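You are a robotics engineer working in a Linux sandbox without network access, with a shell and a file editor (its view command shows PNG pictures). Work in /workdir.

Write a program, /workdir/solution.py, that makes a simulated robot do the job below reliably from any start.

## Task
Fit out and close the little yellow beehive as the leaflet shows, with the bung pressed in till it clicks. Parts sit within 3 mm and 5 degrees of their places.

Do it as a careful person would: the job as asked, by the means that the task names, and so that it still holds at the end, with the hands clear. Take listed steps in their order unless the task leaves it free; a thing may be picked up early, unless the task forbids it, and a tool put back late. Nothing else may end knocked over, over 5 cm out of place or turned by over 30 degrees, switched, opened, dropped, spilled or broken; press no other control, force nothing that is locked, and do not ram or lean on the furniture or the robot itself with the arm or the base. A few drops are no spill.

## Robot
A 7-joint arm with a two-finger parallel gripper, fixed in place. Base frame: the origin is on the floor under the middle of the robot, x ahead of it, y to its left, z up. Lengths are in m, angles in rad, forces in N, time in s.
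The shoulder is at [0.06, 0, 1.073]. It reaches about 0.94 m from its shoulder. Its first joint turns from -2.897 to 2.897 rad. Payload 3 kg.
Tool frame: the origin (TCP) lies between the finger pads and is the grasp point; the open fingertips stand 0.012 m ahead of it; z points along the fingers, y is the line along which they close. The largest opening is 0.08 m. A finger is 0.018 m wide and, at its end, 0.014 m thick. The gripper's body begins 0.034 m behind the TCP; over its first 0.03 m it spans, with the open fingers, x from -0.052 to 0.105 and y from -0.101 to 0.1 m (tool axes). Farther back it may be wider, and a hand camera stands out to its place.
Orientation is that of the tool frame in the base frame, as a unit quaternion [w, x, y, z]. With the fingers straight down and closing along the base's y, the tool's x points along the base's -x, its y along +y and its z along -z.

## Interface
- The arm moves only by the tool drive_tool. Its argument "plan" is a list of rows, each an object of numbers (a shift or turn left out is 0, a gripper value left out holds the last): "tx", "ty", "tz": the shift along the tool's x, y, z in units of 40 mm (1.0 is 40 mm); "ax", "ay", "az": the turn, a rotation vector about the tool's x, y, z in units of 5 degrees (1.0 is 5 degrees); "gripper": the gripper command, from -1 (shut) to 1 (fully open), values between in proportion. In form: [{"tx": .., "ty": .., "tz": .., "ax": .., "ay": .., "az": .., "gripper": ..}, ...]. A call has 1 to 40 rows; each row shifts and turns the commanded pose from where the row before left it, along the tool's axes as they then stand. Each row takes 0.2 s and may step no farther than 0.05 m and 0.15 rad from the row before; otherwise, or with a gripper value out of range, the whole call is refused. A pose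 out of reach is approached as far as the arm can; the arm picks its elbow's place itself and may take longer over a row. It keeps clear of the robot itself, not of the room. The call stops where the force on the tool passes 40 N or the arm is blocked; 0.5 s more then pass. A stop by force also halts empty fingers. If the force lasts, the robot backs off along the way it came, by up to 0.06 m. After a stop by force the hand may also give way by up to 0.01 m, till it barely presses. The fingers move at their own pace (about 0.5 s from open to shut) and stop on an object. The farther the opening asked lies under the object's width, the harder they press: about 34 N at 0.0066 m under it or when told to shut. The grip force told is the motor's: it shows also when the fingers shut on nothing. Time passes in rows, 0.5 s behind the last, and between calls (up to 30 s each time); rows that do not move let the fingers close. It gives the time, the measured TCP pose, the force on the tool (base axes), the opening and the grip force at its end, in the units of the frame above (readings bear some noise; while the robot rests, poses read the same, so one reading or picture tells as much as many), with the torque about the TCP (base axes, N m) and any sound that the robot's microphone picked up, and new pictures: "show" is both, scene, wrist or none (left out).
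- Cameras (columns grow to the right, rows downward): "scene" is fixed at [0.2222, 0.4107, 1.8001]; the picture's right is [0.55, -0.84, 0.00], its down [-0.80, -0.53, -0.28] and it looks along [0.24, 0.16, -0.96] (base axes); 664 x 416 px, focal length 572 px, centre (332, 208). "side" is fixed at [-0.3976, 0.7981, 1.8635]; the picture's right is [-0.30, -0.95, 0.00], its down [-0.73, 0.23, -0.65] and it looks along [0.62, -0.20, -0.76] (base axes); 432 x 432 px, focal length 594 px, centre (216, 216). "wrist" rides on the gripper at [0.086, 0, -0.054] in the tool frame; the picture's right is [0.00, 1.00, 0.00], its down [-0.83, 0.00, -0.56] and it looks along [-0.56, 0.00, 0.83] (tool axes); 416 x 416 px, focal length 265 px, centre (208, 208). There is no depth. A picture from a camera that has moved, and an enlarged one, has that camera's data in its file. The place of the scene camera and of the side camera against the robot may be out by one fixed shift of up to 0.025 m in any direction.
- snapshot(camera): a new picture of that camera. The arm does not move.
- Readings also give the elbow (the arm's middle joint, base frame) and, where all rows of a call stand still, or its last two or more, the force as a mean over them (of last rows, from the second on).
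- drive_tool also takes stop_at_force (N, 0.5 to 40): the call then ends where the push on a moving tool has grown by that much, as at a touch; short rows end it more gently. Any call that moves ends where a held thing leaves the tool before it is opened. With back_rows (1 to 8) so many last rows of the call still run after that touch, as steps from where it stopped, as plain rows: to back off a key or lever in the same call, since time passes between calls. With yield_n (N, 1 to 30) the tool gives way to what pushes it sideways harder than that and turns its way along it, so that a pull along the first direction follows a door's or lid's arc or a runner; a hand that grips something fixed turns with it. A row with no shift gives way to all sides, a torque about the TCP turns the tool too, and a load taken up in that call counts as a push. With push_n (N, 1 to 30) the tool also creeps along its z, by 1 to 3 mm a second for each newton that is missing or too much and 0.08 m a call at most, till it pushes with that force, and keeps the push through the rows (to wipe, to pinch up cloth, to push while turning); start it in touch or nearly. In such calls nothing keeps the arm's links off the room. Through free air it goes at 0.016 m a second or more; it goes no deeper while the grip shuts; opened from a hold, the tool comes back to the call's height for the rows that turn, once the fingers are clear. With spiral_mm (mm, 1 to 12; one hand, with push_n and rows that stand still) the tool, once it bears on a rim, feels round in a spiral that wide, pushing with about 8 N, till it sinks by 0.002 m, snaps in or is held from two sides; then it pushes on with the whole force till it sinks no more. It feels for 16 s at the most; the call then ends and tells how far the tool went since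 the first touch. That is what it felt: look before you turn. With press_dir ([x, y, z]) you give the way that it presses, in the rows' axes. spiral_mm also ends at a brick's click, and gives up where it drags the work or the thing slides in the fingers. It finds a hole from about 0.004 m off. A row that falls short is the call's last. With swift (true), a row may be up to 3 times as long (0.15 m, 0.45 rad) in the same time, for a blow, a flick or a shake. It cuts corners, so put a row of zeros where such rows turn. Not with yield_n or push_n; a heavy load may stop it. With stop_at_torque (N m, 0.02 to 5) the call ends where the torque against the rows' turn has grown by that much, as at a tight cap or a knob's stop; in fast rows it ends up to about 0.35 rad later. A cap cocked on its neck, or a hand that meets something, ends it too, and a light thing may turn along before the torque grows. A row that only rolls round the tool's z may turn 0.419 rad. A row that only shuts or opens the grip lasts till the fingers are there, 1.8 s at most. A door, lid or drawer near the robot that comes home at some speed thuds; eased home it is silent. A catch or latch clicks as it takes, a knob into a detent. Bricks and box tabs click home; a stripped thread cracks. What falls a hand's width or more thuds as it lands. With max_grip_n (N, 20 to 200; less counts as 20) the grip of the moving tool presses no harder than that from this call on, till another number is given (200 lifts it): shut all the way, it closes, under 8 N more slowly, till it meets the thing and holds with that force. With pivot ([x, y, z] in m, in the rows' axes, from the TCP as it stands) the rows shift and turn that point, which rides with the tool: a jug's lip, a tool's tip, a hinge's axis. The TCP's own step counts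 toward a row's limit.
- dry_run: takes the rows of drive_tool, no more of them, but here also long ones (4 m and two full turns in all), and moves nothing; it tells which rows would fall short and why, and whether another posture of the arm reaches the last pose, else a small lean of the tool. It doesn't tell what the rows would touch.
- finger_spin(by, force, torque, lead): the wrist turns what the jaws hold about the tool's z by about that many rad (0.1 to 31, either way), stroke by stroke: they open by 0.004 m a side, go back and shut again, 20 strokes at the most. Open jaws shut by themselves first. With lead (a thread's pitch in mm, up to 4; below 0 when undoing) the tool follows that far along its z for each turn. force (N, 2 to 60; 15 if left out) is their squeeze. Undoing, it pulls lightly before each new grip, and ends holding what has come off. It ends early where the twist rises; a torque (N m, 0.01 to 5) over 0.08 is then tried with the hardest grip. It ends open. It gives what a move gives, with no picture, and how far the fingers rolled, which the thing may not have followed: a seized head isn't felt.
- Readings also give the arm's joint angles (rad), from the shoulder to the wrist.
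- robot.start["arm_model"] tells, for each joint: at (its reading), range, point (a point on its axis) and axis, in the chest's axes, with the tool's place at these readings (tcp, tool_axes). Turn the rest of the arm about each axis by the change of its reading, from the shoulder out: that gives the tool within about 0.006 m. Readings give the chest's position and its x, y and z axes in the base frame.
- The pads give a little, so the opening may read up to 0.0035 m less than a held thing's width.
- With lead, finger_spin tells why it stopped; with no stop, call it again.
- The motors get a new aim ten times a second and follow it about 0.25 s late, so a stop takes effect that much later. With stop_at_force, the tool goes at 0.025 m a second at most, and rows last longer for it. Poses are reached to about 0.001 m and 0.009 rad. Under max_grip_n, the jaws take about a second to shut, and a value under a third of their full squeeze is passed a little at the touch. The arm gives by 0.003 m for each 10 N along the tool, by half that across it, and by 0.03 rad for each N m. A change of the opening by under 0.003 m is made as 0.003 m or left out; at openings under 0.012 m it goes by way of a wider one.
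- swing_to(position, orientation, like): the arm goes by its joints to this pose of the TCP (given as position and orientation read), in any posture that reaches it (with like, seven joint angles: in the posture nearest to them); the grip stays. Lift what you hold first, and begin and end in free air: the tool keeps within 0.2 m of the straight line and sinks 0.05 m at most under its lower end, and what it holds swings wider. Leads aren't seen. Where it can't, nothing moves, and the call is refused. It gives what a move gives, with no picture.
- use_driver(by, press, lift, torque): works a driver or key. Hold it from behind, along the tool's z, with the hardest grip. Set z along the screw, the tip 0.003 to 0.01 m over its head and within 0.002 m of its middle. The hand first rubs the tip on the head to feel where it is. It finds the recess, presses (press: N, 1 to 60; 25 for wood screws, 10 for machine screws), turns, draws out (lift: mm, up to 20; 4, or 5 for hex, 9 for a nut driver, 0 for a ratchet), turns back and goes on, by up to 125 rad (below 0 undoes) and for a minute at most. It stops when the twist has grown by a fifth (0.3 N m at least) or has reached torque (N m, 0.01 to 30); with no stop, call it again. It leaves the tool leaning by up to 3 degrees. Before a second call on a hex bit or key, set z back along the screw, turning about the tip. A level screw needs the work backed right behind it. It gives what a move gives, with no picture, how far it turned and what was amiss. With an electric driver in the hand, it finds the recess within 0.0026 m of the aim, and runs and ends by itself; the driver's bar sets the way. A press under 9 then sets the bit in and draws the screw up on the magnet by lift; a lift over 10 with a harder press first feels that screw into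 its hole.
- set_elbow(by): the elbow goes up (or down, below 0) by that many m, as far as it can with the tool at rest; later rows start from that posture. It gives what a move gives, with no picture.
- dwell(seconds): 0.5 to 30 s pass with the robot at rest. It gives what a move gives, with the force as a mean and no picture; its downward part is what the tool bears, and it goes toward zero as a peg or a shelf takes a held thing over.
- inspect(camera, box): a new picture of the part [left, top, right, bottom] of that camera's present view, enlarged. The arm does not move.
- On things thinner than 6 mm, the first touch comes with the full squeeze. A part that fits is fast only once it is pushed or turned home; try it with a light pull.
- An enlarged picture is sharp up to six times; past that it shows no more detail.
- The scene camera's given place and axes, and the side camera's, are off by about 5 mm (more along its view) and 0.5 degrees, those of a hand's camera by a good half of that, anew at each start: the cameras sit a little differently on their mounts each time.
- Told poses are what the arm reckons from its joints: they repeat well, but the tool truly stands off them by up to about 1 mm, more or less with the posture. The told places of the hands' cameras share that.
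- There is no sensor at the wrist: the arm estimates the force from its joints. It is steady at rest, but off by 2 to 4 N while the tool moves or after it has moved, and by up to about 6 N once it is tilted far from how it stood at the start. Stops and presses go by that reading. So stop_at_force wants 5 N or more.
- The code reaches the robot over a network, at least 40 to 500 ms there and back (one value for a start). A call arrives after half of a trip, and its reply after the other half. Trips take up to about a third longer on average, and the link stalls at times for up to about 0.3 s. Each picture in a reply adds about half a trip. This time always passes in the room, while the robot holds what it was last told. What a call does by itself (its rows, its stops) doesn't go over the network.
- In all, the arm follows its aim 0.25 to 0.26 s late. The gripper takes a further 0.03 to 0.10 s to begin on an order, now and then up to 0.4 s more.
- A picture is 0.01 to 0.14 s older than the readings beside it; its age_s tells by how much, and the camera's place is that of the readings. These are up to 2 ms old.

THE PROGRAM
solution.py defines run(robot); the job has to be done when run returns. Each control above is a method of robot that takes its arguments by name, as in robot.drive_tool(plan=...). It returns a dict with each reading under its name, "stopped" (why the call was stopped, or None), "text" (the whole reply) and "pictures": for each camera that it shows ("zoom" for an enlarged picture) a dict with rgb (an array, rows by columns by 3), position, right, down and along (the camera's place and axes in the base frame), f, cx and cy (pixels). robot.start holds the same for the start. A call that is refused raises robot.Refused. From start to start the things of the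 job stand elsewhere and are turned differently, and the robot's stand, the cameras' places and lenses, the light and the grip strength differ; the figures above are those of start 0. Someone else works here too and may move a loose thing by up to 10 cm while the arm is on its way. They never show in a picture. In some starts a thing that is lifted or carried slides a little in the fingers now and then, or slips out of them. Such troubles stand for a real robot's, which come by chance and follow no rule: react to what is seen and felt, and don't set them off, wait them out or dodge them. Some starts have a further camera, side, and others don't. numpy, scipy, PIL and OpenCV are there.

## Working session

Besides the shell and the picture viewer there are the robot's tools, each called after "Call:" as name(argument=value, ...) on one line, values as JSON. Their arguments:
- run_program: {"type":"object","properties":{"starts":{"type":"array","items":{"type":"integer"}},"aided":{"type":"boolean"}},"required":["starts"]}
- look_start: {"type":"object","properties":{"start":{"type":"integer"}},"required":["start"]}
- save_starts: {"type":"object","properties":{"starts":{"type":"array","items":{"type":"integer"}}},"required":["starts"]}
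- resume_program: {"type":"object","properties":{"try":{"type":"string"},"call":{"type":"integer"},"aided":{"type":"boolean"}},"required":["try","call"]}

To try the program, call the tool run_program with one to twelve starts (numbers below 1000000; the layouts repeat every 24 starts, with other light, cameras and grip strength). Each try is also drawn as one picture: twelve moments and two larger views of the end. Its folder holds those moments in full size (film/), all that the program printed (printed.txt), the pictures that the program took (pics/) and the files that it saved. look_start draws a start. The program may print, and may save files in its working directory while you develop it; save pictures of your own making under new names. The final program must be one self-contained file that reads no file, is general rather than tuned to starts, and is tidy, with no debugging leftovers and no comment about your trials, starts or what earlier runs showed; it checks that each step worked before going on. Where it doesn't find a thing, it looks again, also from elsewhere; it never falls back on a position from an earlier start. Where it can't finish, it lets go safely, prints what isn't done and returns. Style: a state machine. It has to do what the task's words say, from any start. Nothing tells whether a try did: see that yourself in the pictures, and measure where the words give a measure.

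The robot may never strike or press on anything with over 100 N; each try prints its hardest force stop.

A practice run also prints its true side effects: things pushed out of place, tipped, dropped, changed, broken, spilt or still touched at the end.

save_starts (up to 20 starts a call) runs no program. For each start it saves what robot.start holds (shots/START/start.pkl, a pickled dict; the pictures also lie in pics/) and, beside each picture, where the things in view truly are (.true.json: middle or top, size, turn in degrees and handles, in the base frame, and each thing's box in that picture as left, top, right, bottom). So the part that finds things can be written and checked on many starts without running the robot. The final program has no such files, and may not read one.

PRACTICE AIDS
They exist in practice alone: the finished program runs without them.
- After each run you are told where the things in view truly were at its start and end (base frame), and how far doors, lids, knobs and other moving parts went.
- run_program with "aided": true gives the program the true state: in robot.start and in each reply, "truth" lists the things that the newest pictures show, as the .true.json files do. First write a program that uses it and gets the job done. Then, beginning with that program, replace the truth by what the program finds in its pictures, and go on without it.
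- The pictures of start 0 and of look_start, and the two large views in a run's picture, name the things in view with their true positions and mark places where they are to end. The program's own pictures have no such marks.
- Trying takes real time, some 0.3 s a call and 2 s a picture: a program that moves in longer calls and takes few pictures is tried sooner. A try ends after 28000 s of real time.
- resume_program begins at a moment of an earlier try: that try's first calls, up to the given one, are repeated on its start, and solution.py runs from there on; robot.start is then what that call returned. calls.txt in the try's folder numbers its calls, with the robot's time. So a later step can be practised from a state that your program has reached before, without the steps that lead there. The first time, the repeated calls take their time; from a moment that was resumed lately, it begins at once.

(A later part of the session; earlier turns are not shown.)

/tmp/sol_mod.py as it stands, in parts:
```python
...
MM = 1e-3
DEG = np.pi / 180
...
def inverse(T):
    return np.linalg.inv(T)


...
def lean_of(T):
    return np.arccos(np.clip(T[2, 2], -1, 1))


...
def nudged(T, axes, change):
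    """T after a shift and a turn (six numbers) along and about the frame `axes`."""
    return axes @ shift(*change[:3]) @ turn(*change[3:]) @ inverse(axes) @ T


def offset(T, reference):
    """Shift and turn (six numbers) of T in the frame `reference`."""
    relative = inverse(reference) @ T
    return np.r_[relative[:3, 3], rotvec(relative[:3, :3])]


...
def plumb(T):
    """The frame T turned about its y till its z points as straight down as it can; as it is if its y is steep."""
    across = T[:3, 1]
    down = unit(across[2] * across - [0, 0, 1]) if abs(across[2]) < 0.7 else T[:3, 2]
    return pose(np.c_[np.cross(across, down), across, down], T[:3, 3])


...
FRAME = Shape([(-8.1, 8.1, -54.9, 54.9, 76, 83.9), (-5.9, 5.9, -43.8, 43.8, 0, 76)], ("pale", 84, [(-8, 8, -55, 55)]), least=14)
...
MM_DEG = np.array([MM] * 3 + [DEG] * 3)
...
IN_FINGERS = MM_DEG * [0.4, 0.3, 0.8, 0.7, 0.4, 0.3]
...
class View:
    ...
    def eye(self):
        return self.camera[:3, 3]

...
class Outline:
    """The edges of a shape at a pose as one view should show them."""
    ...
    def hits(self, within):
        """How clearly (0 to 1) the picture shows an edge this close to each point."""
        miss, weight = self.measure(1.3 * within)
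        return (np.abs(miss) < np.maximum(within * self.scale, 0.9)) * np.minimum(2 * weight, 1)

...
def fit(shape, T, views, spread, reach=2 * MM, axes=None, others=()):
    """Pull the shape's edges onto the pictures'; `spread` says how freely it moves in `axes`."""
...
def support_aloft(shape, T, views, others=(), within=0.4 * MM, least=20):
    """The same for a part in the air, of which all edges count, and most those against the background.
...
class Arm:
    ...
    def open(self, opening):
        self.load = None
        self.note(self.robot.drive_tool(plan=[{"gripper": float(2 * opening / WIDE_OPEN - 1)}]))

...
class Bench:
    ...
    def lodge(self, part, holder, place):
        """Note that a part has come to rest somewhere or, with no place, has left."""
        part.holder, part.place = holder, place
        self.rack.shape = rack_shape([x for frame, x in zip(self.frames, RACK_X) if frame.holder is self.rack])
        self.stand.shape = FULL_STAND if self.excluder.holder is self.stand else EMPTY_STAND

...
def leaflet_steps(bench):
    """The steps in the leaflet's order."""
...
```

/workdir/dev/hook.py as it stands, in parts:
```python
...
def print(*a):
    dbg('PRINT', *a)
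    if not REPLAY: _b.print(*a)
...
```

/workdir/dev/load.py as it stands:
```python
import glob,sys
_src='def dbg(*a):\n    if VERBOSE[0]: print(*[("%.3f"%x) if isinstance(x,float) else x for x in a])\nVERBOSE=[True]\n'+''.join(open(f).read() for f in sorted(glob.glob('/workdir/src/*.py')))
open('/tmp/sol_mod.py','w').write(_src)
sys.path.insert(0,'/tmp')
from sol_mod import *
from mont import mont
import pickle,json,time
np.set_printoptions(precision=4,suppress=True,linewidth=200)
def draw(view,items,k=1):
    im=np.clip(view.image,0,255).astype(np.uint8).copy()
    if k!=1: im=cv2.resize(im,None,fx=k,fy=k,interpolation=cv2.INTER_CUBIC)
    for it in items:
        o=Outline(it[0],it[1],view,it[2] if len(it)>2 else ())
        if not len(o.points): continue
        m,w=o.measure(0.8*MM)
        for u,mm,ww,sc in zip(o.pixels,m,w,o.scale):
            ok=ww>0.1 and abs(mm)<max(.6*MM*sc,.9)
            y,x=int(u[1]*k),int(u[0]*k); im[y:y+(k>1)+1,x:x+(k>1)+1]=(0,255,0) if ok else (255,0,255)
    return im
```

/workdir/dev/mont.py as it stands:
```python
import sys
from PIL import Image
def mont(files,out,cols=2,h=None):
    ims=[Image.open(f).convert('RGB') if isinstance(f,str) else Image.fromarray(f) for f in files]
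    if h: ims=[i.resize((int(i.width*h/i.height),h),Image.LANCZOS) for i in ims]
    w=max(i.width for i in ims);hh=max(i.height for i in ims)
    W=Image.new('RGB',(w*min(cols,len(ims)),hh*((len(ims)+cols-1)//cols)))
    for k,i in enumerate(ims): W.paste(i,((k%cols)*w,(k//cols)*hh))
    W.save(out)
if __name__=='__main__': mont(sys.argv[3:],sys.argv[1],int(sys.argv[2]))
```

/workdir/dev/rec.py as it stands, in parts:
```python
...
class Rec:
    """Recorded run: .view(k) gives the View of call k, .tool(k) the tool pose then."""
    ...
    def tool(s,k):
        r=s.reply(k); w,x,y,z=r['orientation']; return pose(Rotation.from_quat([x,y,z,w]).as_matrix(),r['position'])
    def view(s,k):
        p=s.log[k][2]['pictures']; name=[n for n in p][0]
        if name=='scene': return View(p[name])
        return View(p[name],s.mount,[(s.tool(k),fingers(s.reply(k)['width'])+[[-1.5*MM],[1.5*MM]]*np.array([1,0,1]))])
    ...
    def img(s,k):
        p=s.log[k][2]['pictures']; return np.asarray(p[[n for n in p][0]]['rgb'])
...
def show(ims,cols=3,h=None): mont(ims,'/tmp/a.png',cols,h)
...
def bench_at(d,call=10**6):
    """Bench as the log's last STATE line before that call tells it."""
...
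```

View /tmp/a.png

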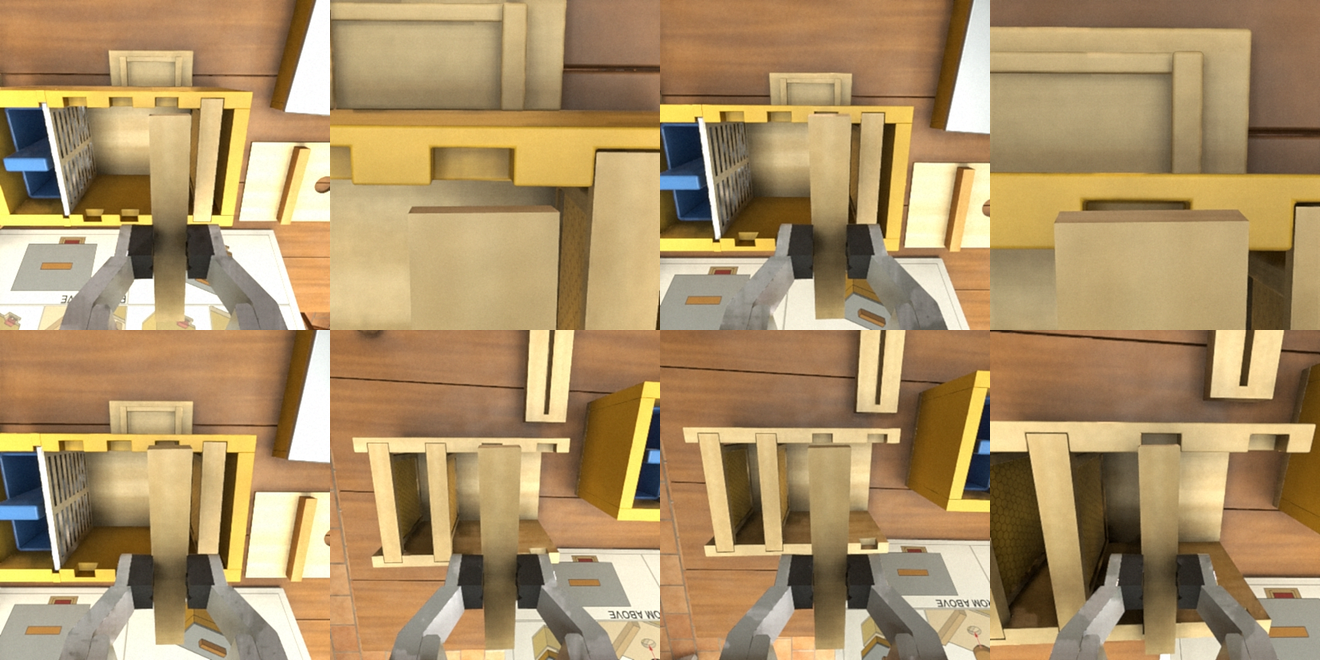

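```bash
cd /workdir/dev; grep -n "def draw" -A8 load.py; grep "plan \|held\|HELD" ../runs/041_start103/log.txt | awk -F'[][]' '$2>120 && $2<420' | cut -c1-100 | head -8; cat > /tmp/x.py <<'EOF'
from rec import *
r=Rec('041_start103'); b=bench_at('041_start103',190)
m=[x for x in re.finditer(r'\[(\d+)\] plan \S+ \[([^\]]*)\] tilt (\S+)',r.txt) if int(x[1])<190][-1]
st=leaflet_steps(b)[3]
g=min(st.grips,key=lambda g:np.linalg.norm(g.tool[:3,3]/MM-np.array(m[2].split(),float)))
ims=[]
for k in (192,193):
  for off in ([0]*6,[-1.2,-.1,8.9,.1,-7.5,-.1],[0,0,9,0,0,0]):
    T=r.tool(k)@nudged(np.eye(4),np.eye(4),np.array(off)*MM_DEG)@inverse(g.tool); v=r.view(k)
    o=Outline(FRAME,T,v); im=cv2.resize(r.img(k),None,fx=2,fy=2)
    for p,h in zip(o.pixels,o.hits(.4*MM)): cv2.circle(im,(int(2*p[0]),int(2*p[1])),2,(0,160,0) if h>.5 else (255,0,0),-1)
    ims.append(im[230:,250:650] if k==192 else im); print(k,off,support_aloft(FRAME,T,[v]))
show([cv2.resize(i,(440,600 if n<3 else 440)) for n,i in enumerate(ims)][:3],3)
cv2.imwrite('/tmp/b.png',np.hstack([cv2.resize(i,(440,440)) for i in ims[3:]])[...,::-1])
EOF
PYTHONPATH=.:$PYTHONPATH python /tmp/x.py
```

```text
9:def draw(view,items,k=1):
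10-    im=np.clip(view.image,0,255).astype(np.uint8).copy()
11-    if k!=1: im=cv2.resize(im,None,fx=k,fy=k,interpolation=cv2.INTER_CUBIC)
12-    for it in items:
13-        o=Outline(it[0],it[1],view,it[2] if len(it)>2 else ())
14-        if not len(o.points): continue
15-        m,w=o.measure(0.8*MM)
16-        for u,mm,ww,sc in zip(o.pixels,m,w,o.scale):
17-            ok=ww>0.1 and abs(mm)<max(.6*MM*sc,.9)
[127] plan 2.244 [-0.  -0.8 91.1] tilt 8 entry [ 0.  0.  0. -0.  0.  0.] drop 0.014
[150] held 0.734 [ 0.3 -0.  -0.1  0.1  0.  -0.2]
[153] held 0.843 [ 0.2  0.  -1.   0.1  0.1 -0.4]
[172] plan 0.847 [-0.  -1.2 80.6] tilt 12 entry [ 0.  0. -0.  0.  0.  0.] drop 0.000
[193] HELD1 0.775 [-1.2 -0.1  8.9  0.1 -7.5 -0.1]
[197] held 0.777 [-1.2 -0.1  8.9  0.1 -7.6 -0. ]
[200] held 0.753 [-1.1 -0.1  9.   0.1 -7.6 -0. ]
[205] held 0.714 [-0.9 -0.2  8.   0.1 -7.6 -0. ]
192 [0, 0, 0, 0, 0, 0] 0.026785714285714284
192 [-1.2, -0.1, 8.9, 0.1, -7.5, -0.1] 0.7270228161916628
192 [0, 0, 9, 0, 0, 0] 0.4579530362453726
193 [0, 0, 0, 0, 0, 0] 0.08771125806702508
193 [-1.2, -0.1, 8.9, 0.1, -7.5, -0.1] 0.9223502397537231
193 [0, 0, 9, 0, 0, 0] 0.5244767646772581
```

View /tmp/a.png

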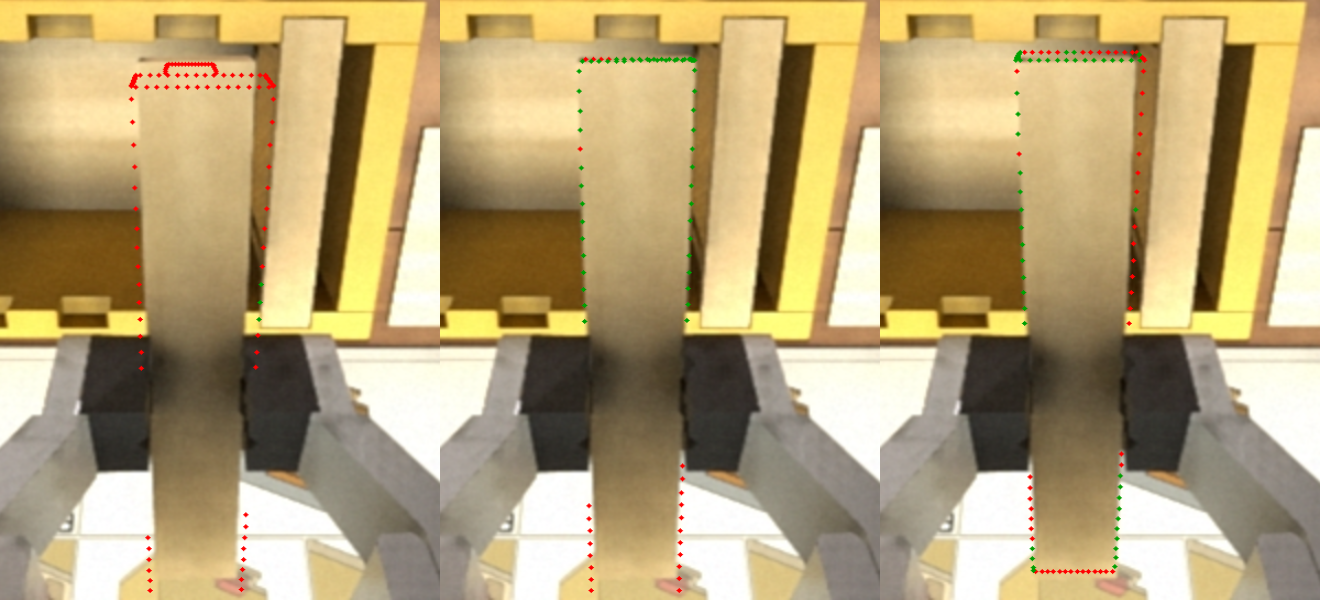

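```bash
cd /workdir/dev; cat > /tmp/x.py <<'EOF'
from rec import *
r=Rec('041_start103'); b=bench_at('041_start103',190)
m=[x for x in re.finditer(r'\[(\d+)\] plan \S+ \[([^\]]*)\] tilt (\S+)',r.txt) if int(x[1])<190][-1]
st=leaflet_steps(b)[3]; b.lodge(st.part,None,None)
g=min(st.grips,key=lambda g:np.linalg.norm(g.tool[:3,3]/MM-np.array(m[2].split(),float)))
for k in (192,196,199):
  vs=[r.view(k),r.view(k+1)]; tool=r.tool(k); ax=plumb(tool); T0=tool@inverse(g.tool); out=[]
  for x,z,a in itertools.product((-4,-2,0,2,4),range(8,18,2),(-8,-4,0,4)):
    P=fit(FRAME,nudged(T0,ax,np.array([x,0,z,0,a,0])*MM_DEG),vs,IN_FINGERS,1.2*MM,ax)
    out.append((support_aloft(FRAME,P,vs),*[support_aloft(FRAME,P,[v]) for v in vs],*offset(P@inverse(T0)@ax,ax)/MM_DEG))
  out=np.array(sorted(out,reverse=True)); print(k)
  for a in (-8,-4,0,4): print(np.round(out[np.abs(out[:,7]-a)<2][0],2))
  if k==192:
    ims=[]
    for a in (-8,-4,0):
      P=nudged(T0,ax,out[np.abs(out[:,7]-a)<2][0][3:]*MM_DEG)
      ims.append(np.vstack([cv2.resize(draw(vs[1],[(FRAME,P)],1)[200:],(440,230)),draw(vs[0],[(FRAME,P)],3)[330:,420:860]]))
    cv2.imwrite('/tmp/a.png',np.hstack(ims)[...,::-1])
EOF
PYTHONPATH=.:$PYTHONPATH python /tmp/x.py
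```

```text
192
[ 0.85  0.78  0.98  0.47 -0.13  8.39  0.12 -7.96 -0.11]
[ 0.7   0.69  0.72 -0.02 -0.05 12.06  0.07 -3.99 -0.13]
[ 0.63  0.53  0.8  -0.05 -0.05 13.91  0.01  0.07 -0.1 ]
[ 0.52  0.51  0.52 -0.12 -0.16 15.82  0.15  4.1  -0.01]
196
[ 0.85  0.77  1.    2.02 -0.11  8.12  0.05 -8.06 -0.08]
[ 0.76  0.77  0.75  1.93 -0.01 11.81 -0.05 -4.06 -0.15]
[ 0.61  0.54  0.75  1.93 -0.11 13.93 -0.03  0.15 -0.09]
[ 0.63  0.6   0.68  2.19 -0.11 15.98  0.02  3.85 -0.04]
199
[ 0.76  0.73  0.81  2.03  0.02  9.93 -0.01 -8.02  0.05]
[ 0.8   0.72  0.93  1.87 -0.1   8.08  0.05 -4.   -0.07]
[ 0.81  0.71  0.99  1.93 -0.1  13.89  0.04 -0.31 -0.13]
[ 0.65  0.58  0.77  2.3  -0.17 15.98  0.03  4.04 -0.18]
```

View /tmp/a.png

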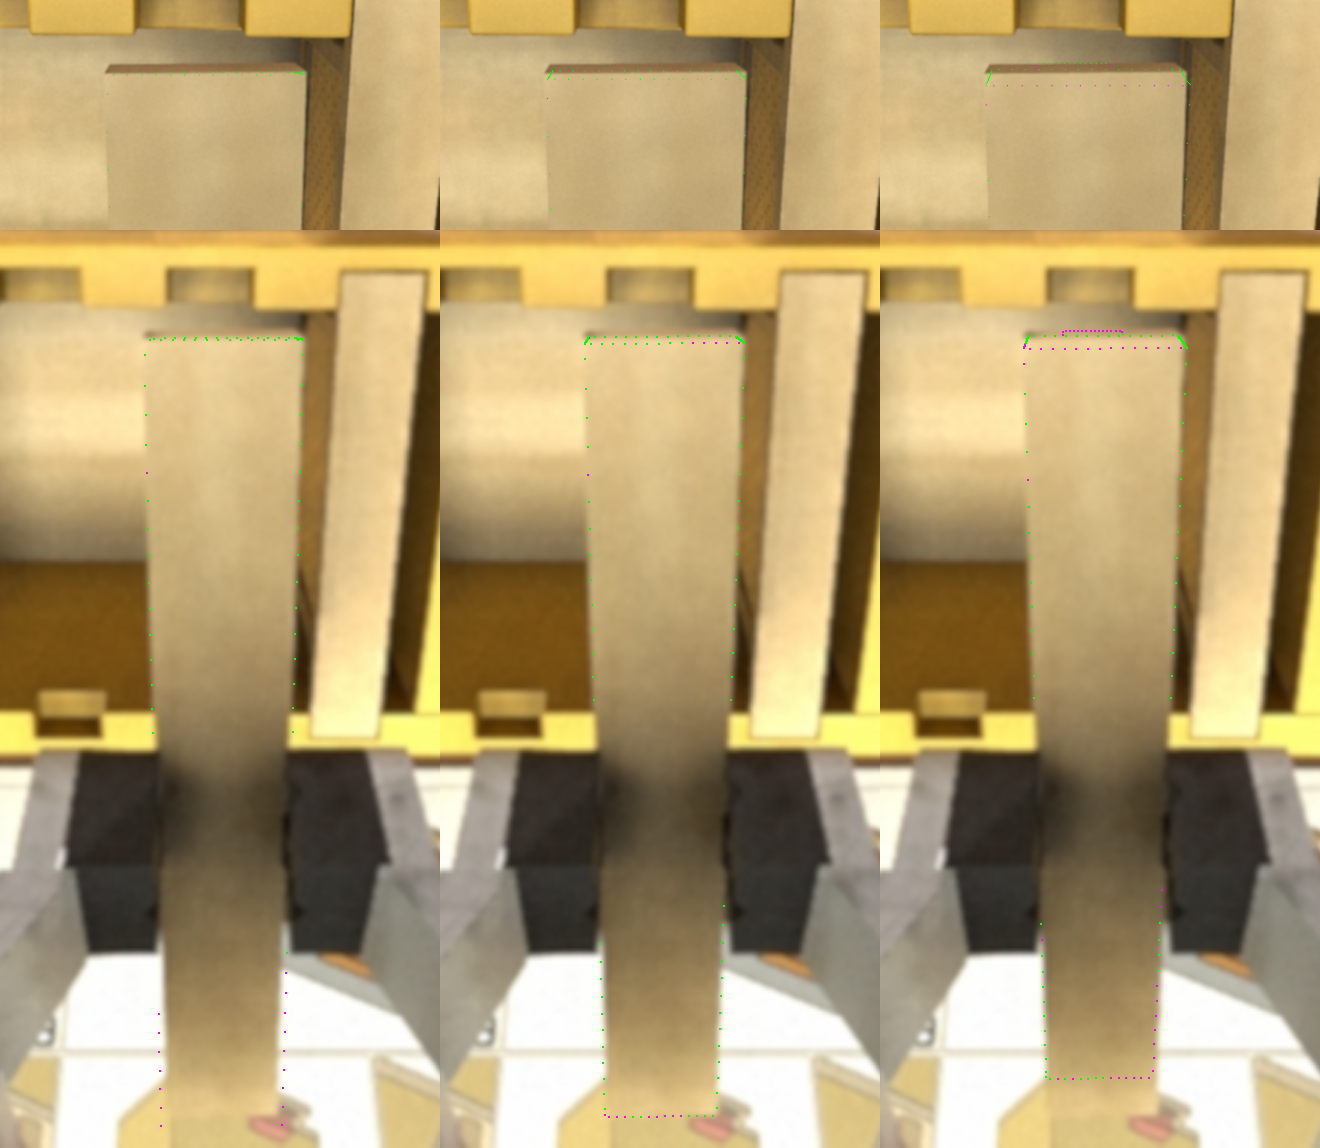

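```bash
cd /workdir/dev; F='STATE\|cand\|travel\|== INSERT\|find'; ./rng 041_start104 244 254 150 | grep -v "$F"; echo; ./rng 041_start104 470 486 150 | grep -v "$F"; echo; ./rng 041_start106 430 500 150 | grep -v "$F"; echo;  ./rng 041_start107 420 470 150 | grep -v "$F"
```

```text
[246] mouth True [ 0.6 -0.1 11.1 0.1 -0.3 -0.1]
[247] down False [ 0.3 0 0.3 0.1 -0.3 -0.1] [ 1.2 1. -0.5]
[248] STOP stopped in row 1: the force on the tool passed its limit at 40 N (the readings are from after the stop); the commanded pose is now the meas
[251] follow hive body 0.964 [-0.2 0.1 -0.4 0 0 0. ] seen 0.728
[251] CHECK comb frame 3 1.000 [-0.9 -0.3 0.1 0 -0.1 -0.1] rival 0.990 [-0.5 -0.3 0.8 -0.1 0 0 ]
[251] == GLANCE comb frame 4


[471] == CHOOSE roof
[471] plan 0.460 [-0.8 0 51.1] tilt 8 entry [0. 0 0. 0 0. 0.] drop 0.000
[475] follow roof 0.942 [0.1 0.2 0.1 0 0. 0 ] seen 0.785
[477] follow roof 0.955 [ 0.1 0 0.2 0 0 0 ] seen 0.606
[483] STOP stopped in row 1: the force on the tool passed its limit at 40 N (the readings are from after the stop); the commanded pose is now the meas
[484] shut 20.000 [-0.89 0.02 0.1 -0.05 0.1 0.22] [-0.5 0.8 -0.3]


[430] held 0.808 [ 1.1 0 -0.2 -0.1 -0.1 0 ]
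[430] follow crown board 0.978 [-0.1 -0.1 0 0 0 0 ] seen 0.438
[440] mouth True [-0.4 -0.1 8.5 0.3 0.1 0 ]
[441] down False [0.1 0.2 1.5 0.2 0.1 0.1] [-1.3 -0.9 1. ]
[441] == PRESS bung
[442] STOP stopped in row 16: the force on the tool passed its limit at 60 N (the readings are from after the stop); the commanded pose is now the mea
[442] SOUND heard snap
[443] pressed -1.049 [-2.5 -0.3 0.9] snap
[447] far crown board 0.952 [-4. 0.7 -0.3 0 0 2.9] 0.274
[447] follow crown board 0.952 [-4. 0.7 -0.3 0 0 2.9] seen 0.852
[447] CHECK bung 0.859 [ 0.2 0.5 0 0 0 0 ] rival 0.885 [ 0.3 2.7 -2.5 1.5 -0.8 0 ]
[447] == GLANCE crown board
[455] adjust hive body 0.295 [ 1.8 0.7 0 0 0 0.2]
[455] far hive body 0.908 [ 7.8 -0.8 -0.3 0 0. -3.3] 0.405
[455] follow hive body 0.908 [ 7.8 -0.8 -0.3 0 0. -3.3] seen 0.320
[455] CHECK crown board 0.352 [-3.6 -2.3 0 -0.1 -0.2 0 ] rival 0.889 [-7.9 1. 0.5 -0.2 -0.1 3.5]
[457] adjust hive body 0.668 [ 0.3 -0.1 0 0 0. 0 ]
[457] CHECK crown board 0.256 [-3.1 1. 0 0. 0.1 1.1] rival 0.892 [-7.8 1.3 0.3 0 0.1 3.6]
[459] adjust hive body 0.940 [ 0.8 -0.7 0.6 0 0 0. ]
[459] CHECK crown board 0.261 [-2.9 1.1 0 0. 0.1 1.2] rival 0.859 [-7.9 1.3 0.3 0.1 0.1 3.6]
[459] OFFSEAT!
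[459] == RECOVER crown board
[467] HUNT crown board [[[-0.70517, -0.70904, -0.00027, 0.49589], [0.70904, -0.70517, 0.00132, 0.42945], [-0.00113, 0.00074, 1.0, 0.83934]], [[-0.7015
[469] follow hive body 0.375 [-0.4 0.3 0.1 0 0. 0 ] seen 0.925
[471] far hive body 0.290 [-6.7 -1. 0 0 0 3.6] 0.244
[471] follow hive body 0.244 [0.1 0.2 0.1 0 0. 0.1] seen 0.777
[473] follow hive body 0.239 [ 0.7 -0.6 0.1 -0.1 0 -0.1] seen 0.725
[473] singly 0.760 [0.7979413985475933, 0.7711851817041265, 0.7463176836787884]
[473] FOUND! 0.760 0.261 [ -7.8 1.4 100.3 -0.1 0 -176.4] middle [0.5009 0.4234 0.8495] lean 0.080
[473] == CHOOSE crown board
[473] plan 0.178 [-49. -0.4 19.6] tilt 4 entry [ 0 0. 0 0 0 0.] drop 0.000
[478] follow crown board 0.982 [ 0.2 -0.1 0 0 0 0 ] seen 0.634
[480] follow crown board 0.969 [ 0.2 -0.2 0.3 0 0 0 ] seen 0.458
[491] shut 13.500 [-0.42 0.21 0.29 -0.07 0.2 -0.26] [-0.4 0.7 0.3]
[496] held 0.831 [ 0.1 -0.1 -0.6 0.1 -0.1 0.2]
[496] adjust hive body 0.940 [ 0.3 0.3 0.5 0 0 0 ]


[420] down False [-0.4 0.3 1.9 -0.3 -0.1 -0.1] [-1.3 1.2 -0.3]
[420] == PRESS bung
[421] SOUND heard snap
[422] pressed 0.170 [-1.3 1.1 0.2] snap
[426] follow crown board 0.965 [ 0.1 -0.1 0.2 0 0 0.1] seen 0.849
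[426] CHECK bung 0.859 [ 0.1 0.5 0 0 0 0 ] rival 0.872 [ 0.1 0 0.7 -0.5 -0.2 0 ]
[426] == GLANCE crown board
[434] adjust hive body 0.553 [ 1.3 0.1 0.6 0 0 -0.1]
[434] CHECK crown board 0.961 [ 2.5 -0.6 -0.2 0 -0.3 -0.1] rival 0.984 [ 2.1 -0.4 -1. -0.3 -0.2 0 ]
[436] adjust hive body 0.926 [ 1.5 0.4 0.2 0.1 0 0 ]
[436] CHECK crown board 0.670 [ 2.2 -0.4 -0.8 -0.1 -0.2 -0.1] rival 0.692 [ 1.1 -0.2 -1. -1.6 0 -0.1]
[438] adjust hive body 0.624 [ 1.4 0.7 -0.1 0 0 -0.1]
[438] follow hive body 0.740 [ 1.4 0.8 -0.2 0 0 -0.1] seen 0.197
[438] CHECK crown board 0.604 [ 2. -0.3 -1.1 -0.2 -0.1 -0.1] rival 0.708 [ 0.9 -0.2 -1.6 -0.6 -0.3 -0.1]
[438] OFFSEAT!
[438] == RECOVER crown board
[446] HUNT crown board [[[0.70374, 0.71044, -0.00452, 0.4922], [-0.71045, 0.70375, 0.00032, 0.5627], [0.00341, 0.00298, 0.99999, 0.84107]], [[0.70464,
[448] follow hive body 0.274 [ 0.6 1.8 0 0 0 0. ] seen 0.838
[450] far hive body 0.275 [ 3.5 0 0.3 0.1 0 -0.2] 0.252
[450] follow hive body 0.252 [ 0.1 0.3 0.6 0.1 0 0.1] seen 0.725
[452] far hive body 0.252 [ 5.3 6. 0 0 0 -0.1] 0.146
[452] follow hive body 0.252 [ 5.3 6. 0 0 0 -0.1] seen 0.884
[452] singly 0.804 [0.8086618367535685, 0.8713558119247617, 0.6970212992045681]
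[452] FOUND! 0.804 0.273 [ 1.9 0.1 99.6 -0.2 -0.2 0 ] middle [0.4929 0.5624 0.8509] lean 0.242
[452] == CHOOSE crown board
[452] plan 0.027 [49. -0.4 19.6] tilt 4 entry [ 0 0. 0 0 0 0.] drop 0.000
[457] follow crown board 0.920 [-0.1 -0.2 -0.6 0 0 0.1] seen 0.638
[459] follow crown board 0.964 [-0.1 -0.2 -0.2 0 0 -0.1] seen 0.474
[467] shut 13.800 [ 0.04 0.35 0.19 -0.1 -0.41 0.12] [-0.2 -0.4 -1. ]
[470] held 0.825 [-0.3 0.2 -0.4 0 0.1 -0.1]
[470] adjust hive body 0.871 [ 1.2 0.4 0 0 0 -0.1]
```

```bash
cd /workdir/dev; F='STATE\|cand\|travel\|== INSERT\|find'; grep -h "pressed\|CHECK crown board [0-9]" ../runs/04[01]*/log.txt | cut -c1-120; ./rng 041_start102 648 700 150 | grep -v "$F"; echo; ./rng 041_start103 625 670 150 | grep -v "$F"
```

```text
[409] CHECK crown board 0.985 [ 0.2 -0.5  0.1 -0.1 -0.   0.5] rival 0.987 [ 0.2 -0.3  0.4 -0.  -0.   0.5]
[448] pressed 0.104 [-1.4 -0.5  0.7] snap
[460] CHECK crown board 0.905 [-1.   1.1  0.2  0.2  0.1  0.3] rival 0.965 [-0.9  0.6  1.4  0.1 -0.1  0.2]
[674] CHECK crown board 0.953 [0.4 0.1 0.1 0.  0.  0.2] rival 0.957 [ 0.5  0.1  0.3  0.1 -0.   0.1]
[717] pressed 0.467 [-0.5 -1.   2.8] snap
[729] CHECK crown board 0.995 [ 0.3  1.   0.  -0.  -0.   0. ] rival 0.995 [ 0.3  1.   0.  -0.  -0.   0. ]
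[415] CHECK crown board 0.949 [-0.   1.2  0.2  0.   0.1  0.1] rival 0.955 [ 0.2  1.2  0.6 -0.  -0.1  0.1]
[453] pressed 0.342 [-0.9  0.3  1.9] snap
[466] CHECK crown board 0.956 [ 1.   1.4  0.1  0.   0.1 -0.1] rival 0.972 [ 1.2  1.4  0.5  0.  -0.  -0.1]
[368] CHECK crown board 0.966 [ 0.7 -0.2 -0.1 -0.  -0.  -0.5] rival 0.969 [ 0.6 -0.2 -0.2 -0.1 -0.  -0.5]
[404] pressed 0.358 [0.1 0.7 1.9] snap
[416] CHECK crown board 0.987 [ 0.7 -0.4 -0.1 -0.1 -0.2 -0.4] rival 0.987 [ 0.7 -0.4 -0.1 -0.3 -0.2 -0.3]
[384] CHECK crown board 0.984 [-0.6  0.2 -0.1 -0.  -0.   0.7] rival 0.956 [-0.6  0.5  0.  -0.4 -0.1  0.8]
[427] pressed -0.306 [ 0.6 -1.8  0.8] snap
[440] CHECK crown board 0.958 [ 0.   1.  -0.1  0.   0.   0. ] rival 0.958 [ 0.   0.8 -0.5 -0.   0.  -0. ]
[591] CHECK crown board 0.967 [-0.1  1.8 -0.1 -0.1  0.1 -0.1] rival 0.966 [-0.1  1.6 -0.4 -0.2  0.1 -0.1]
[593] CHECK crown board 0.954 [-0.1  1.3 -0.4 -0.1  0.2 -0.1] rival 0.955 [-0.1  1.2 -0.5 -0.3  0.2 -0.2]
[636] pressed -0.944 [-1.5 -0.1  6.1] snap
[649] CHECK crown board 0.946 [ 0.1  3.  -0.2 -0.   0.1  0. ] rival 0.944 [ 0.1  2.7 -0.6 -0.2  0.2 -0. ]
[651] CHECK crown board 0.906 [ 0.1  2.3 -0.4  0.1  0.2 -0.1] rival 0.904 [ 0.1  2.5 -0.6 -0.2  0.2 -0. ]
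[653] CHECK crown board 0.924 [ 0.1  2.4 -0.5 -0.1  0.2 -0.1] rival 0.925 [ 0.1  2.3 -0.4 -0.2  0.2 -0.1]
[685] CHECK crown board 0.957 [ 0.1  1.1 -0.1 -0.   0.1  0. ] rival 0.955 [ 0.1  0.9 -0.5 -0.1  0.2  0. ]
[542] CHECK crown board 0.978 [ 0.7  0.3  0.1 -0.1  0.  -0.2] rival 0.962 [ 0.7  0.4  0.4 -0.4 -0.  -0.1]
[585] pressed 0.006 [-1.4  0.   2.9] snap
[600] CHECK crown board 0.968 [ 0.1  1.2 -0.  -0.  -0.   0.1] rival 0.966 [ 0.1  1.2 -0.1 -0.1 -0.   0.1]
[410] CHECK crown board 0.956 [ 0.   0.8  0.1  0.  -0.1 -0.2] rival 0.956 [ 0.2  0.8  0.4 -0.2 -0.1 -0.2]
[452] pressed 0.488 [0.8 1.2 1.3] snap
[465] CHECK crown board 0.997 [-0.   0.9 -0.1 -0.  -0.1 -0.2] rival 0.997 [-0.1  0.9 -0.2 -0.1 -0.1 -0.2]
[467] CHECK crown board 0.967 [ 1.   0.1  0.1  0.   0.  -0.4] rival 0.967 [ 1.1  0.1  0.3  0.  -0.  -0.4]
[507] pressed -1.329 [-0.7 -0.4  0.1] snap
[520] CHECK crown board 0.988 [ 0.9  0.1 -0.1  0.   0.  -0.5] rival 0.992 [ 0.8  0.1 -0.3  0.1  0.  -0.5]
[396] CHECK crown board 0.940 [0.1 0.8 0.1 0.1 0.  0.3] rival 0.966 [ 0.1  0.4  0.8 -0.  -0.   0.3]
[443] pressed -1.049 [-2.5 -0.3  0.9] snap
[455] CHECK crown board 0.352 [-3.6 -2.3 -0.  -0.1 -0.2 -0. ] rival 0.889 [-7.9  1.   0.5 -0.2 -0.1  3.5]
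[457] CHECK crown board 0.256 [-3.1  1.   0.   0.   0.1  1.1] rival 0.892 [-7.8  1.3  0.3  0.   0.1  3.6]
[459] CHECK crown board 0.261 [-2.9  1.1  0.   0.   0.1  1.2] rival 0.859 [-7.9  1.3  0.3  0.1  0.1  3.6]
[511] CHECK crown board 0.929 [-0.1  0.6  0.1 -0.   0.1  0.1] rival 0.935 [-0.   0.4  0.5 -0.1  0.1  0.1]
[381] CHECK crown board 0.968 [ 1.2 -0.2 -0.2 -0.  -0.2 -0.1] rival 0.966 [ 0.9 -0.2 -0.7 -0.1 -0.  -0.1]
[422] pressed 0.170 [-1.3  1.1  0.2] snap
[434] CHECK crown board 0.961 [ 2.5 -0.6 -0.2 -0.  -0.3 -0.1] rival 0.984 [ 2.1 -0.4 -1.  -0.3 -0.2 -0. ]
[436] CHECK crown board 0.670 [ 2.2 -0.4 -0.8 -0.1 -0.2 -0.1] rival 0.692 [ 1.1 -0.2 -1.  -1.6  0.  -0.1]
[438] CHECK crown board 0.604 [ 2.  -0.3 -1.1 -0.2 -0.1 -0.1] rival 0.708 [ 0.9 -0.2 -1.6 -0.6 -0.3 -0.1]
[485] CHECK crown board 0.952 [-0.5  0.9  0.1 -0.  -0.1 -0.2] rival 0.953 [-0.4  0.9  0.4  0.  -0.2 -0.2]
[390] CHECK crown board 0.952 [ 0.2  0.5 -0.1 -0.1 -0.   0.1] rival 0.952 [ 0.2  0.4 -0.3 -0.1 -0.   0.1]
[431] pressed 0.359 [-0.1  0.9  0.1] snap
[445] CHECK crown board 0.938 [ 0.1 -0.9 -0.  -0.  -0.1  0.2] rival 0.938 [ 0.1 -0.9 -0.  -0.1 -0.1  0.2]
[649] adjust hive body 0.992 [-0.4 -1.4 0 0 0 -0.1]
[649] CHECK crown board 0.946 [ 0.1 3. -0.2 0 0.1 0 ] rival 0.944 [ 0.1 2.7 -0.6 -0.2 0.2 0 ]
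[651] adjust hive body 0.814 [-0.4 0.7 -0.5 0 0 0 ]
[651] CHECK crown board 0.906 [ 0.1 2.3 -0.4 0.1 0.2 -0.1] rival 0.904 [ 0.1 2.5 -0.6 -0.2 0.2 0 ]
[653] adjust hive body 0.592 [ 0.1 0.6 -0.1 0 0 0 ]
[653] follow hive body 0.587 [ 0.1 0.7 -0.2 0 0 0 ] seen 0.316
[653] CHECK crown board 0.924 [ 0.1 2.4 -0.5 -0.1 0.2 -0.1] rival 0.925 [ 0.1 2.3 -0.4 -0.2 0.2 -0.1]
[653] OFFSEAT!
[653] == CHOOSE crown board
[653] plan 0.061 [49. -0.4 19.6] tilt 4 entry [ 0 0. 0 0 0 0.] drop 0.000
[658] follow crown board 0.944 [ 0.2 0.1 0 0 0 0 ] seen 0.613
[660] follow crown board 0.945 [ 0 0.1 0.1 0 0 0 ] seen 0.452
[668] STOP stopped in row 2: the force on the tool passed its limit at 40 N (the readings are from after the stop); the commanded pose is now the meas
[668] shut 13.700 [ 0.01 0.2 0.3 -0.14 -0.09 0.5 ] [-0.2 0.5 2.7]
[671] held 0.710 [-0.1 0 -0.6 0.2 0.1 -0.2]
[671] adjust hive body 0.931 [-0.2 -0.1 0.1 0 0 -0.1]
[680] mouth True [-0.1 0.5 4.1 -0.1 0.2 -0.3]
[681] down False [ 0.2 0.5 -0.5 -0.1 0.3 -0.2] [ 0.3 -0.4 4.3]
[685] adjust hive body 0.931 [ 0.1 -0.1 0.1 0 0. -0.1]
[685] CHECK crown board 0.957 [ 0.1 1.1 -0.1 0 0.1 0 ] rival 0.955 [ 0.1 0.9 -0.5 -0.1 0.2 0 ]
[685] == GLANCE roof
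[691] == CHOOSE roof
[691] plan 0.482 [-0.8 0 51.1] tilt 8 entry [0. 0 0. 0 0. 0.] drop 0.000
[695] follow roof 0.988 [-0.2 0.4 0.4 0 0 0 ] seen 0.736
[697] follow roof 0.910 [ 0 0.3 0.1 0 0 0 ] seen 0.609


[629] HELD1 0.712 [-5.9 -0.1 -0.9 -0.3 -0.5 0 ]
[629] adjust hive body 0.000 [0 0 0 0 0 0.]
[631] held 0.742 [-5.9 -0.2 -1.3 -0.4 -0.5 0 ]
[631] adjust hive body 0.000 [0 0 0 0 0 0.]
[644] mouth True [ 0.2 -0.2 3.3 -0.2 -0.1 -0.1]
[645] down False [-0.1 -0.2 3.4 -0.1 0.1 -0.1] [ 0.6 1.2 -2.6]
[649] adjust hive body 0.688 [-0.5 0.4 -0.1 0 0 0.2]
[649] follow hive body 0.835 [-0.6 0.4 -0.3 0 0 0.1] seen 0.198
[649] CHECK roof 0.741 [ 2. 1.4 0.1 0 0.3 -1.4] rival 0.814 [ 2.6 1.5 0.4 0.2 1.9 -0.8]
[652] adjust hive body 0.982 [ 0.5 -0.2 0.2 0 0 -0.1]
[652] CHECK roof 0.559 [ 2.1 1.5 0.1 0.1 0.6 -1.3] rival 0.914 [ 3.4 -0.2 2. -0.5 3.2 0.1]
[654] adjust hive body 0.752 [ 0.1 -0.6 0 0 0 -0.1]
[654] CHECK roof 0.535 [ 3.6 0.8 0.3 0.1 1.4 -0.6] rival 0.916 [ 3.4 0.3 2.3 -0.2 3.4 0 ]
[654] OFFSEAT!
[654] == RECOVER roof
[661] HUNT roof [[[0.70883, 0.70538, -0.00031, 0.49138], [-0.70538, 0.70882, 0.00202, 0.42041], [0.00164, -0.00122, 1.0, 0.82976]], [[-0.70476, -0.709
[668] singly 0.792 [0.917282383901909, 0.6401062048324154, 0.9034172151626793]
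[668] FOUND! 0.792 -0.112 [ 3.4 -0.3 92.4 4.9 0.7 179.9] middle [0.4948 0.4169 0.8606] lean 3.060
[668] == CHOOSE roof
[668] plan 0.310 [-0.8 0 51.1] tilt 5 entry [0. 0 0. 0 0. 0.] drop 0.000
```

```bash
cd /workdir/dev; cat > /tmp/x.py <<'EOF'
from rec import *
for d in sorted(glob.glob('/workdir/runs/04[01]*')+glob.glob('/workdir/runs/03[56]*')):
    r=Rec(d)
    for m in re.finditer(r'\[(\d+)\] == PRESS',r.txt):
        k=int(m[1]); a,b,c,e=[r.log[j][2] for j in (k,k+1,k+2,k+3)]
        print(d[-12:],len(r.log[k+1][1]['plan']),(b['stopped'] or '')[:17],np.round((np.array(b['position'])-a['position'])/MM,1),np.round((np.array(e['position'])-a['position'])/MM,1),a['gripper_force'],a['width'],b['width'],round(b['clock']-a['clock'],1),np.round(offset(r.tool(k+1),r.tool(k))[3:]/DEG,1),round(180-lean_of(r.tool(k))/DEG))
r=Rec('041_start106'); print(r.log[442][2]['text'])
EOF
PYTHONPATH=.:$PYTHONPATH python /tmp/x.py
```

```text
/035_start10 16 stopped in row 16 [-0.5  0.  -1.8] [-0.4  0.1 -1.7] 31.6 0.0359 0.0359 3.9 [-0.1  0.6 -0.2] 16
/035_start49 16 stopped in row 11 [ 0.2 -0.3 -1.2] [ 0.2 -0.2 -1.2] 34.9 0.0363 0.0363 2.8 [-0.  0.  0.] 1
/035_start53 17  [ 0.5 -0.1 -2.1] [ 1.3  0.1 -2.2] 31.1 0.0364 0.0364 4.3 [0.1 0.7 0.1] 0
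/035_start55 16 stopped in row 14 [-0.2  0.  -1.1] [-0.2  0.1 -1.1] 37.7 0.0361 0.0361 3.7 [0.  0.  0.1] 0
/035_start56 17 stopped in row 17 [-0.4  0.4 -2.3] [-0.4 -0.7 -2.3] 30.2 0.0363 0.0363 4.3 [ 0.1 -0.1  0. ] 1
/035_start57 17 stopped in row 15 [-0.3  0.2 -1.9] [-0.5  0.2 -2.4] 32.9 0.0357 0.0357 3.6 [ 0.1  0.2 -0.2] 0
/036_start48 16 stopped in row 16 [ 0.4 -0.4 -1.3] [-0.3 -0.4 -2.4] 44.0 0.036 0.036 4.2 [0.3 0.3 0. ] 0
/036_start50 18  [ 1.6 -1.1 -4.5] [ 1.8 -1.8 -5. ] 28.4 0.0349 0.0353 4.3 [ 0.2  0.2 -0.2] 42
/036_start60 17 stopped in row 17 [-0.1 -0.4 -1.2] [-0.2 -0.4 -2.7] 37.8 0.0359 0.0359 4.2 [ 0.1 -0.2 -0.1] 20
040_start100 16 stopped in row 14 [-0.5 -0.1 -1.6] [-0.2 -0.1 -1.6] 45.2 0.0359 0.0358 3.6 [-0.2 -0.5  0. ] 8
040_start101 16 stopped in row 16 [ 0.2  0.1 -1.4] [ 0.   0.3 -2.5] 38.0 0.0361 0.0361 4.3 [0.2 0.3 0. ] 0
/040_start96 16 stopped in row 16 [ 0.4  0.3 -1.5] [ 0.2  0.  -2.8] 38.7 0.0359 0.0359 4.0 [ 0.1 -0.1  0. ] 0
/040_start98 16 stopped in row 16 [-0.3 -0.4 -1.3] [-0.5 -0.1 -2.4] 29.2 0.0361 0.0361 4.1 [ 0.1 -0.4 -0.2] 4
/040_start99 16 stopped in row 16 [-0.2  0.  -1.7] [ 0.   0.  -1.6] 27.5 0.0358 0.036 3.9 [-0.1  0.4 -0.3] 16
041_start102 16 stopped in row 16 [ 0.6  0.8 -2.3] [ 0.6 -0.3 -2.3] 29.9 0.0364 0.0364 4.0 [-0.2 -0.1 -0. ] 0
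041_start103 16 stopped in row 14 [ 0.2  0.1 -1.4] [ 0.1  0.  -1.8] 35.4 0.0359 0.0359 3.7 [ 0.2  0.1 -0. ] 0
041_start104 16 stopped in row 16 [ 0.6  1.1 -1.4] [ 0.3  0.5 -2.1] 29.2 0.0361 0.0361 4.2 [0.1 0.4 0.1] 0
041_start105 16 stopped in row 16 [ 0.6  0.4 -2.5] [ 0.2 -0.8 -2.6] 37.8 0.0362 0.0362 4.0 [ 0.1  0.3 -0.1] 0
041_start106 16 stopped in row 16 [ 1.9 -1.8 -2.6] [ 2.3 -1.8 -2.4] 43.2 0.0356 0.036 4.0 [-0.2  0.2  0.1] 16
041_start107 16 stopped in row 15 [ 0.   0.2 -1.7] [ 0.   0.2 -1.7] 31.1 0.0358 0.0358 3.5 [-0. -0.  0.] 8
/041_start97 16 stopped in row 14 [ 0.   0.3 -1.5] [ 0.1  0.4 -1.5] 40.1 0.0362 0.0362 3.5 [-0.  0.  0.] 0
clock: 790.9
position: [0.4989, 0.4235, 0.8604]
orientation: [-0.054, 0.914, 0.381, 0.129]
force: [-3.8, -0.7, 3.1]
ft_torque: [-0.16, -0.27, -0.09]
width: 0.036
gripper_force: 42.9
joint angles: [0.559, 0.435, 0.187, 2.19, -0.236, 0.25, -2.997]
elbow: [0.2269, 0.1219, 1.3258]
joints allow a turn about the tool's z of: [5.934, -1.222]
chest position: [-0.0001, -0.0002, 1.073]
chest axes: [[1.0, 0.0, 0.0001], [0.0, 1.0, 0.0], [-0.0001, 0.0, 1.0]]
heard: snap
stops so far: 1, the hardest at 60 N
stopped in row 16: the force on the tool passed its limit at 60 N (the readings are from after the stop); the commanded pose is now the measured one
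```

```bash
cd /workdir/dev; cat > /tmp/y.py <<'EOF'
import glob,re,collections,numpy as np
for f in sorted(glob.glob('/workdir/runs/03[345]*/log.txt')+glob.glob('/workdir/runs/04*/log.txt')):
    first=False
    for l in open(f):
        m=re.match(r'\[\d+\] == (\w+) (.*)',l)
        if m: part=m[2]; first|=m[1]=='GRASP'
        m=re.match(r'\[(\d+)\] (HELD1) (.*)',l)
        if m and first: print(f.split('/')[-2],m[1],part,re.sub(' +',' ',m[3])); first=False
EOF
python /tmp/y.py
```

```text
033_start2 48 queen excluder 0.985 [-0.7 0.2 -2.2 -0. 0.2 0. ]
033_start2 463 roof 0.672 [-1.8 -0. -1.3 -0. -0. 0. ]
033_start39 412 entrance block 0.944 [ 2.1 0.1 -1.9 -0. -0. 0. ]
033_start39 545 roof 0.509 [ 1.3 0.1 -2. 0. 0.6 0.1]
034_start10 482 roof 0.647 [ 0.3 -0.1 -0.7 -0.1 -1.1 0. ]
034_start11 56 queen excluder 0.965 [ 1.1 0.1 -5.9 -0.2 -1.3 -0.1]
034_start12 447 roof 0.780 [-1.9 0. -1. 0.2 0.1 -0. ]
034_start36 225 comb frame 3 0.963 [-0.8 0.1 0.8 0. 3.4 0.1]
034_start36 553 roof 0.812 [-1.9 -0.1 -1.1 -0.1 0. -0. ]
034_start4 239 comb frame 3 0.894 [ 0.1 -0.2 2.4 -0.1 -0. -0. ]
034_start6 46 queen excluder 0.858 [ 0.1 -0.2 4.1 0.2 -0.1 -0.2]
034_start6 202 comb frame 2 0.930 [-1.4 -0.1 10.4 0.6 -0.1 -0.2]
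034_start6 296 comb frame 4 0.876 [ 0.4 0. 4. -0.2 -0.3 0. ]
034_start6 423 entrance block 0.864 [-1. -0.1 2.4 0.2 -2.6 0. ]
035_start10 266 comb frame 4 0.815 [-2.3 0.1 0.4 -0.4 -0. -0. ]
035_start10 577 roof 0.652 [ 1. 0.1 0.2 -0.2 -1. -0. ]
035_start49 441 roof 0.780 [-0. -0.1 -0.2 -0.1 -1. -0.1]
035_start53 61 queen excluder 0.925 [-1.3 0. 1.6 0.1 -0.1 0. ]
035_start55 135 comb frame 1 0.822 [ 0.6 0.2 -2.6 -0.5 -0.2 0. ]
035_start56 237 comb frame 3 0.505 [ 0.3 0.1 2.4 -0.2 -0.1 0.2]
035_start57 48 queen excluder 0.999 [-0.5 -0. 2.9 -0. 0.2 0.1]
035_start57 228 comb frame 3 0.918 [ 1.2 0. 1.8 -0. -4. 0.1]
035_start57 454 bung 0.676 [-0.3 -0. 1.2 -0. 0.1 0. ]
040_start100 357 entrance block 0.820 [ 1.5 -0.1 -1.7 0.1 -0.2 0. ]
040_start101 292 comb frame 4 0.919 [ 1.3 -0.2 2.3 -0. -0. -0.1]
040_start101 418 entrance block 0.825 [-2.1 -0.1 0.2 0.1 0. 0.1]
040_start96 57 queen excluder 0.896 [ 0.4 0.1 -2.8 -0. 0.1 0. ]
040_start97 46 queen excluder 0.984 [ 0.3 -0. -1.8 0.2 -0.4 -0. ]
040_start97 226 comb frame 3 0.847 [-0.3 0.1 1.5 -0.1 3.4 -0.1]
040_start97 362 entrance block 0.441 [-3.9 0.2 3.9 0.1 -5.1 -0.1]
040_start99 496 roof 0.733 [-0.9 -0.1 -1. 0.1 -0.6 -0.1]
041_start102 420 entrance block 0.861 [ 0.9 0.1 0.3 0. -4.8 -0. ]
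041_start102 714 roof 0.707 [ 0. -0.1 -0.3 -0.1 -1. 0. ]
041_start103 57 queen excluder 0.947 [ 1. 0.1 1.3 0.1 0.3 -0.1]
041_start103 193 comb frame 2 0.775 [-1.2 -0.1 8.9 0.1 -7.5 -0.1]
041_start103 629 roof 0.712 [-5.9 -0.1 -0.9 -0.3 -0.5 0. ]
041_start103 684 roof 0.710 [ 2.1 -0.1 -0.7 -0.3 -0.5 -0. ]
041_start104 46 queen excluder 0.993 [-1.6 0.2 2.6 -0.2 -0.1 0.2]
041_start105 401 entrance block 0.718 [ 1.7 0.1 -1.5 -0. -0.1 -0. ]
041_start106 174 comb frame 2 0.880 [-0.1 0. 2.6 -0. -0.1 0.1]
041_start106 378 crown board 0.968 [ 0.5 0. 7.2 -0.7 0. 0.1]
041_start97 237 comb frame 3 0.844 [-0.4 0.1 1.2 -0.1 2.9 -0.1]
041_start97 473 roof 0.807 [-1.9 -0.2 -0.8 -0. -0.1 -0.1]
```

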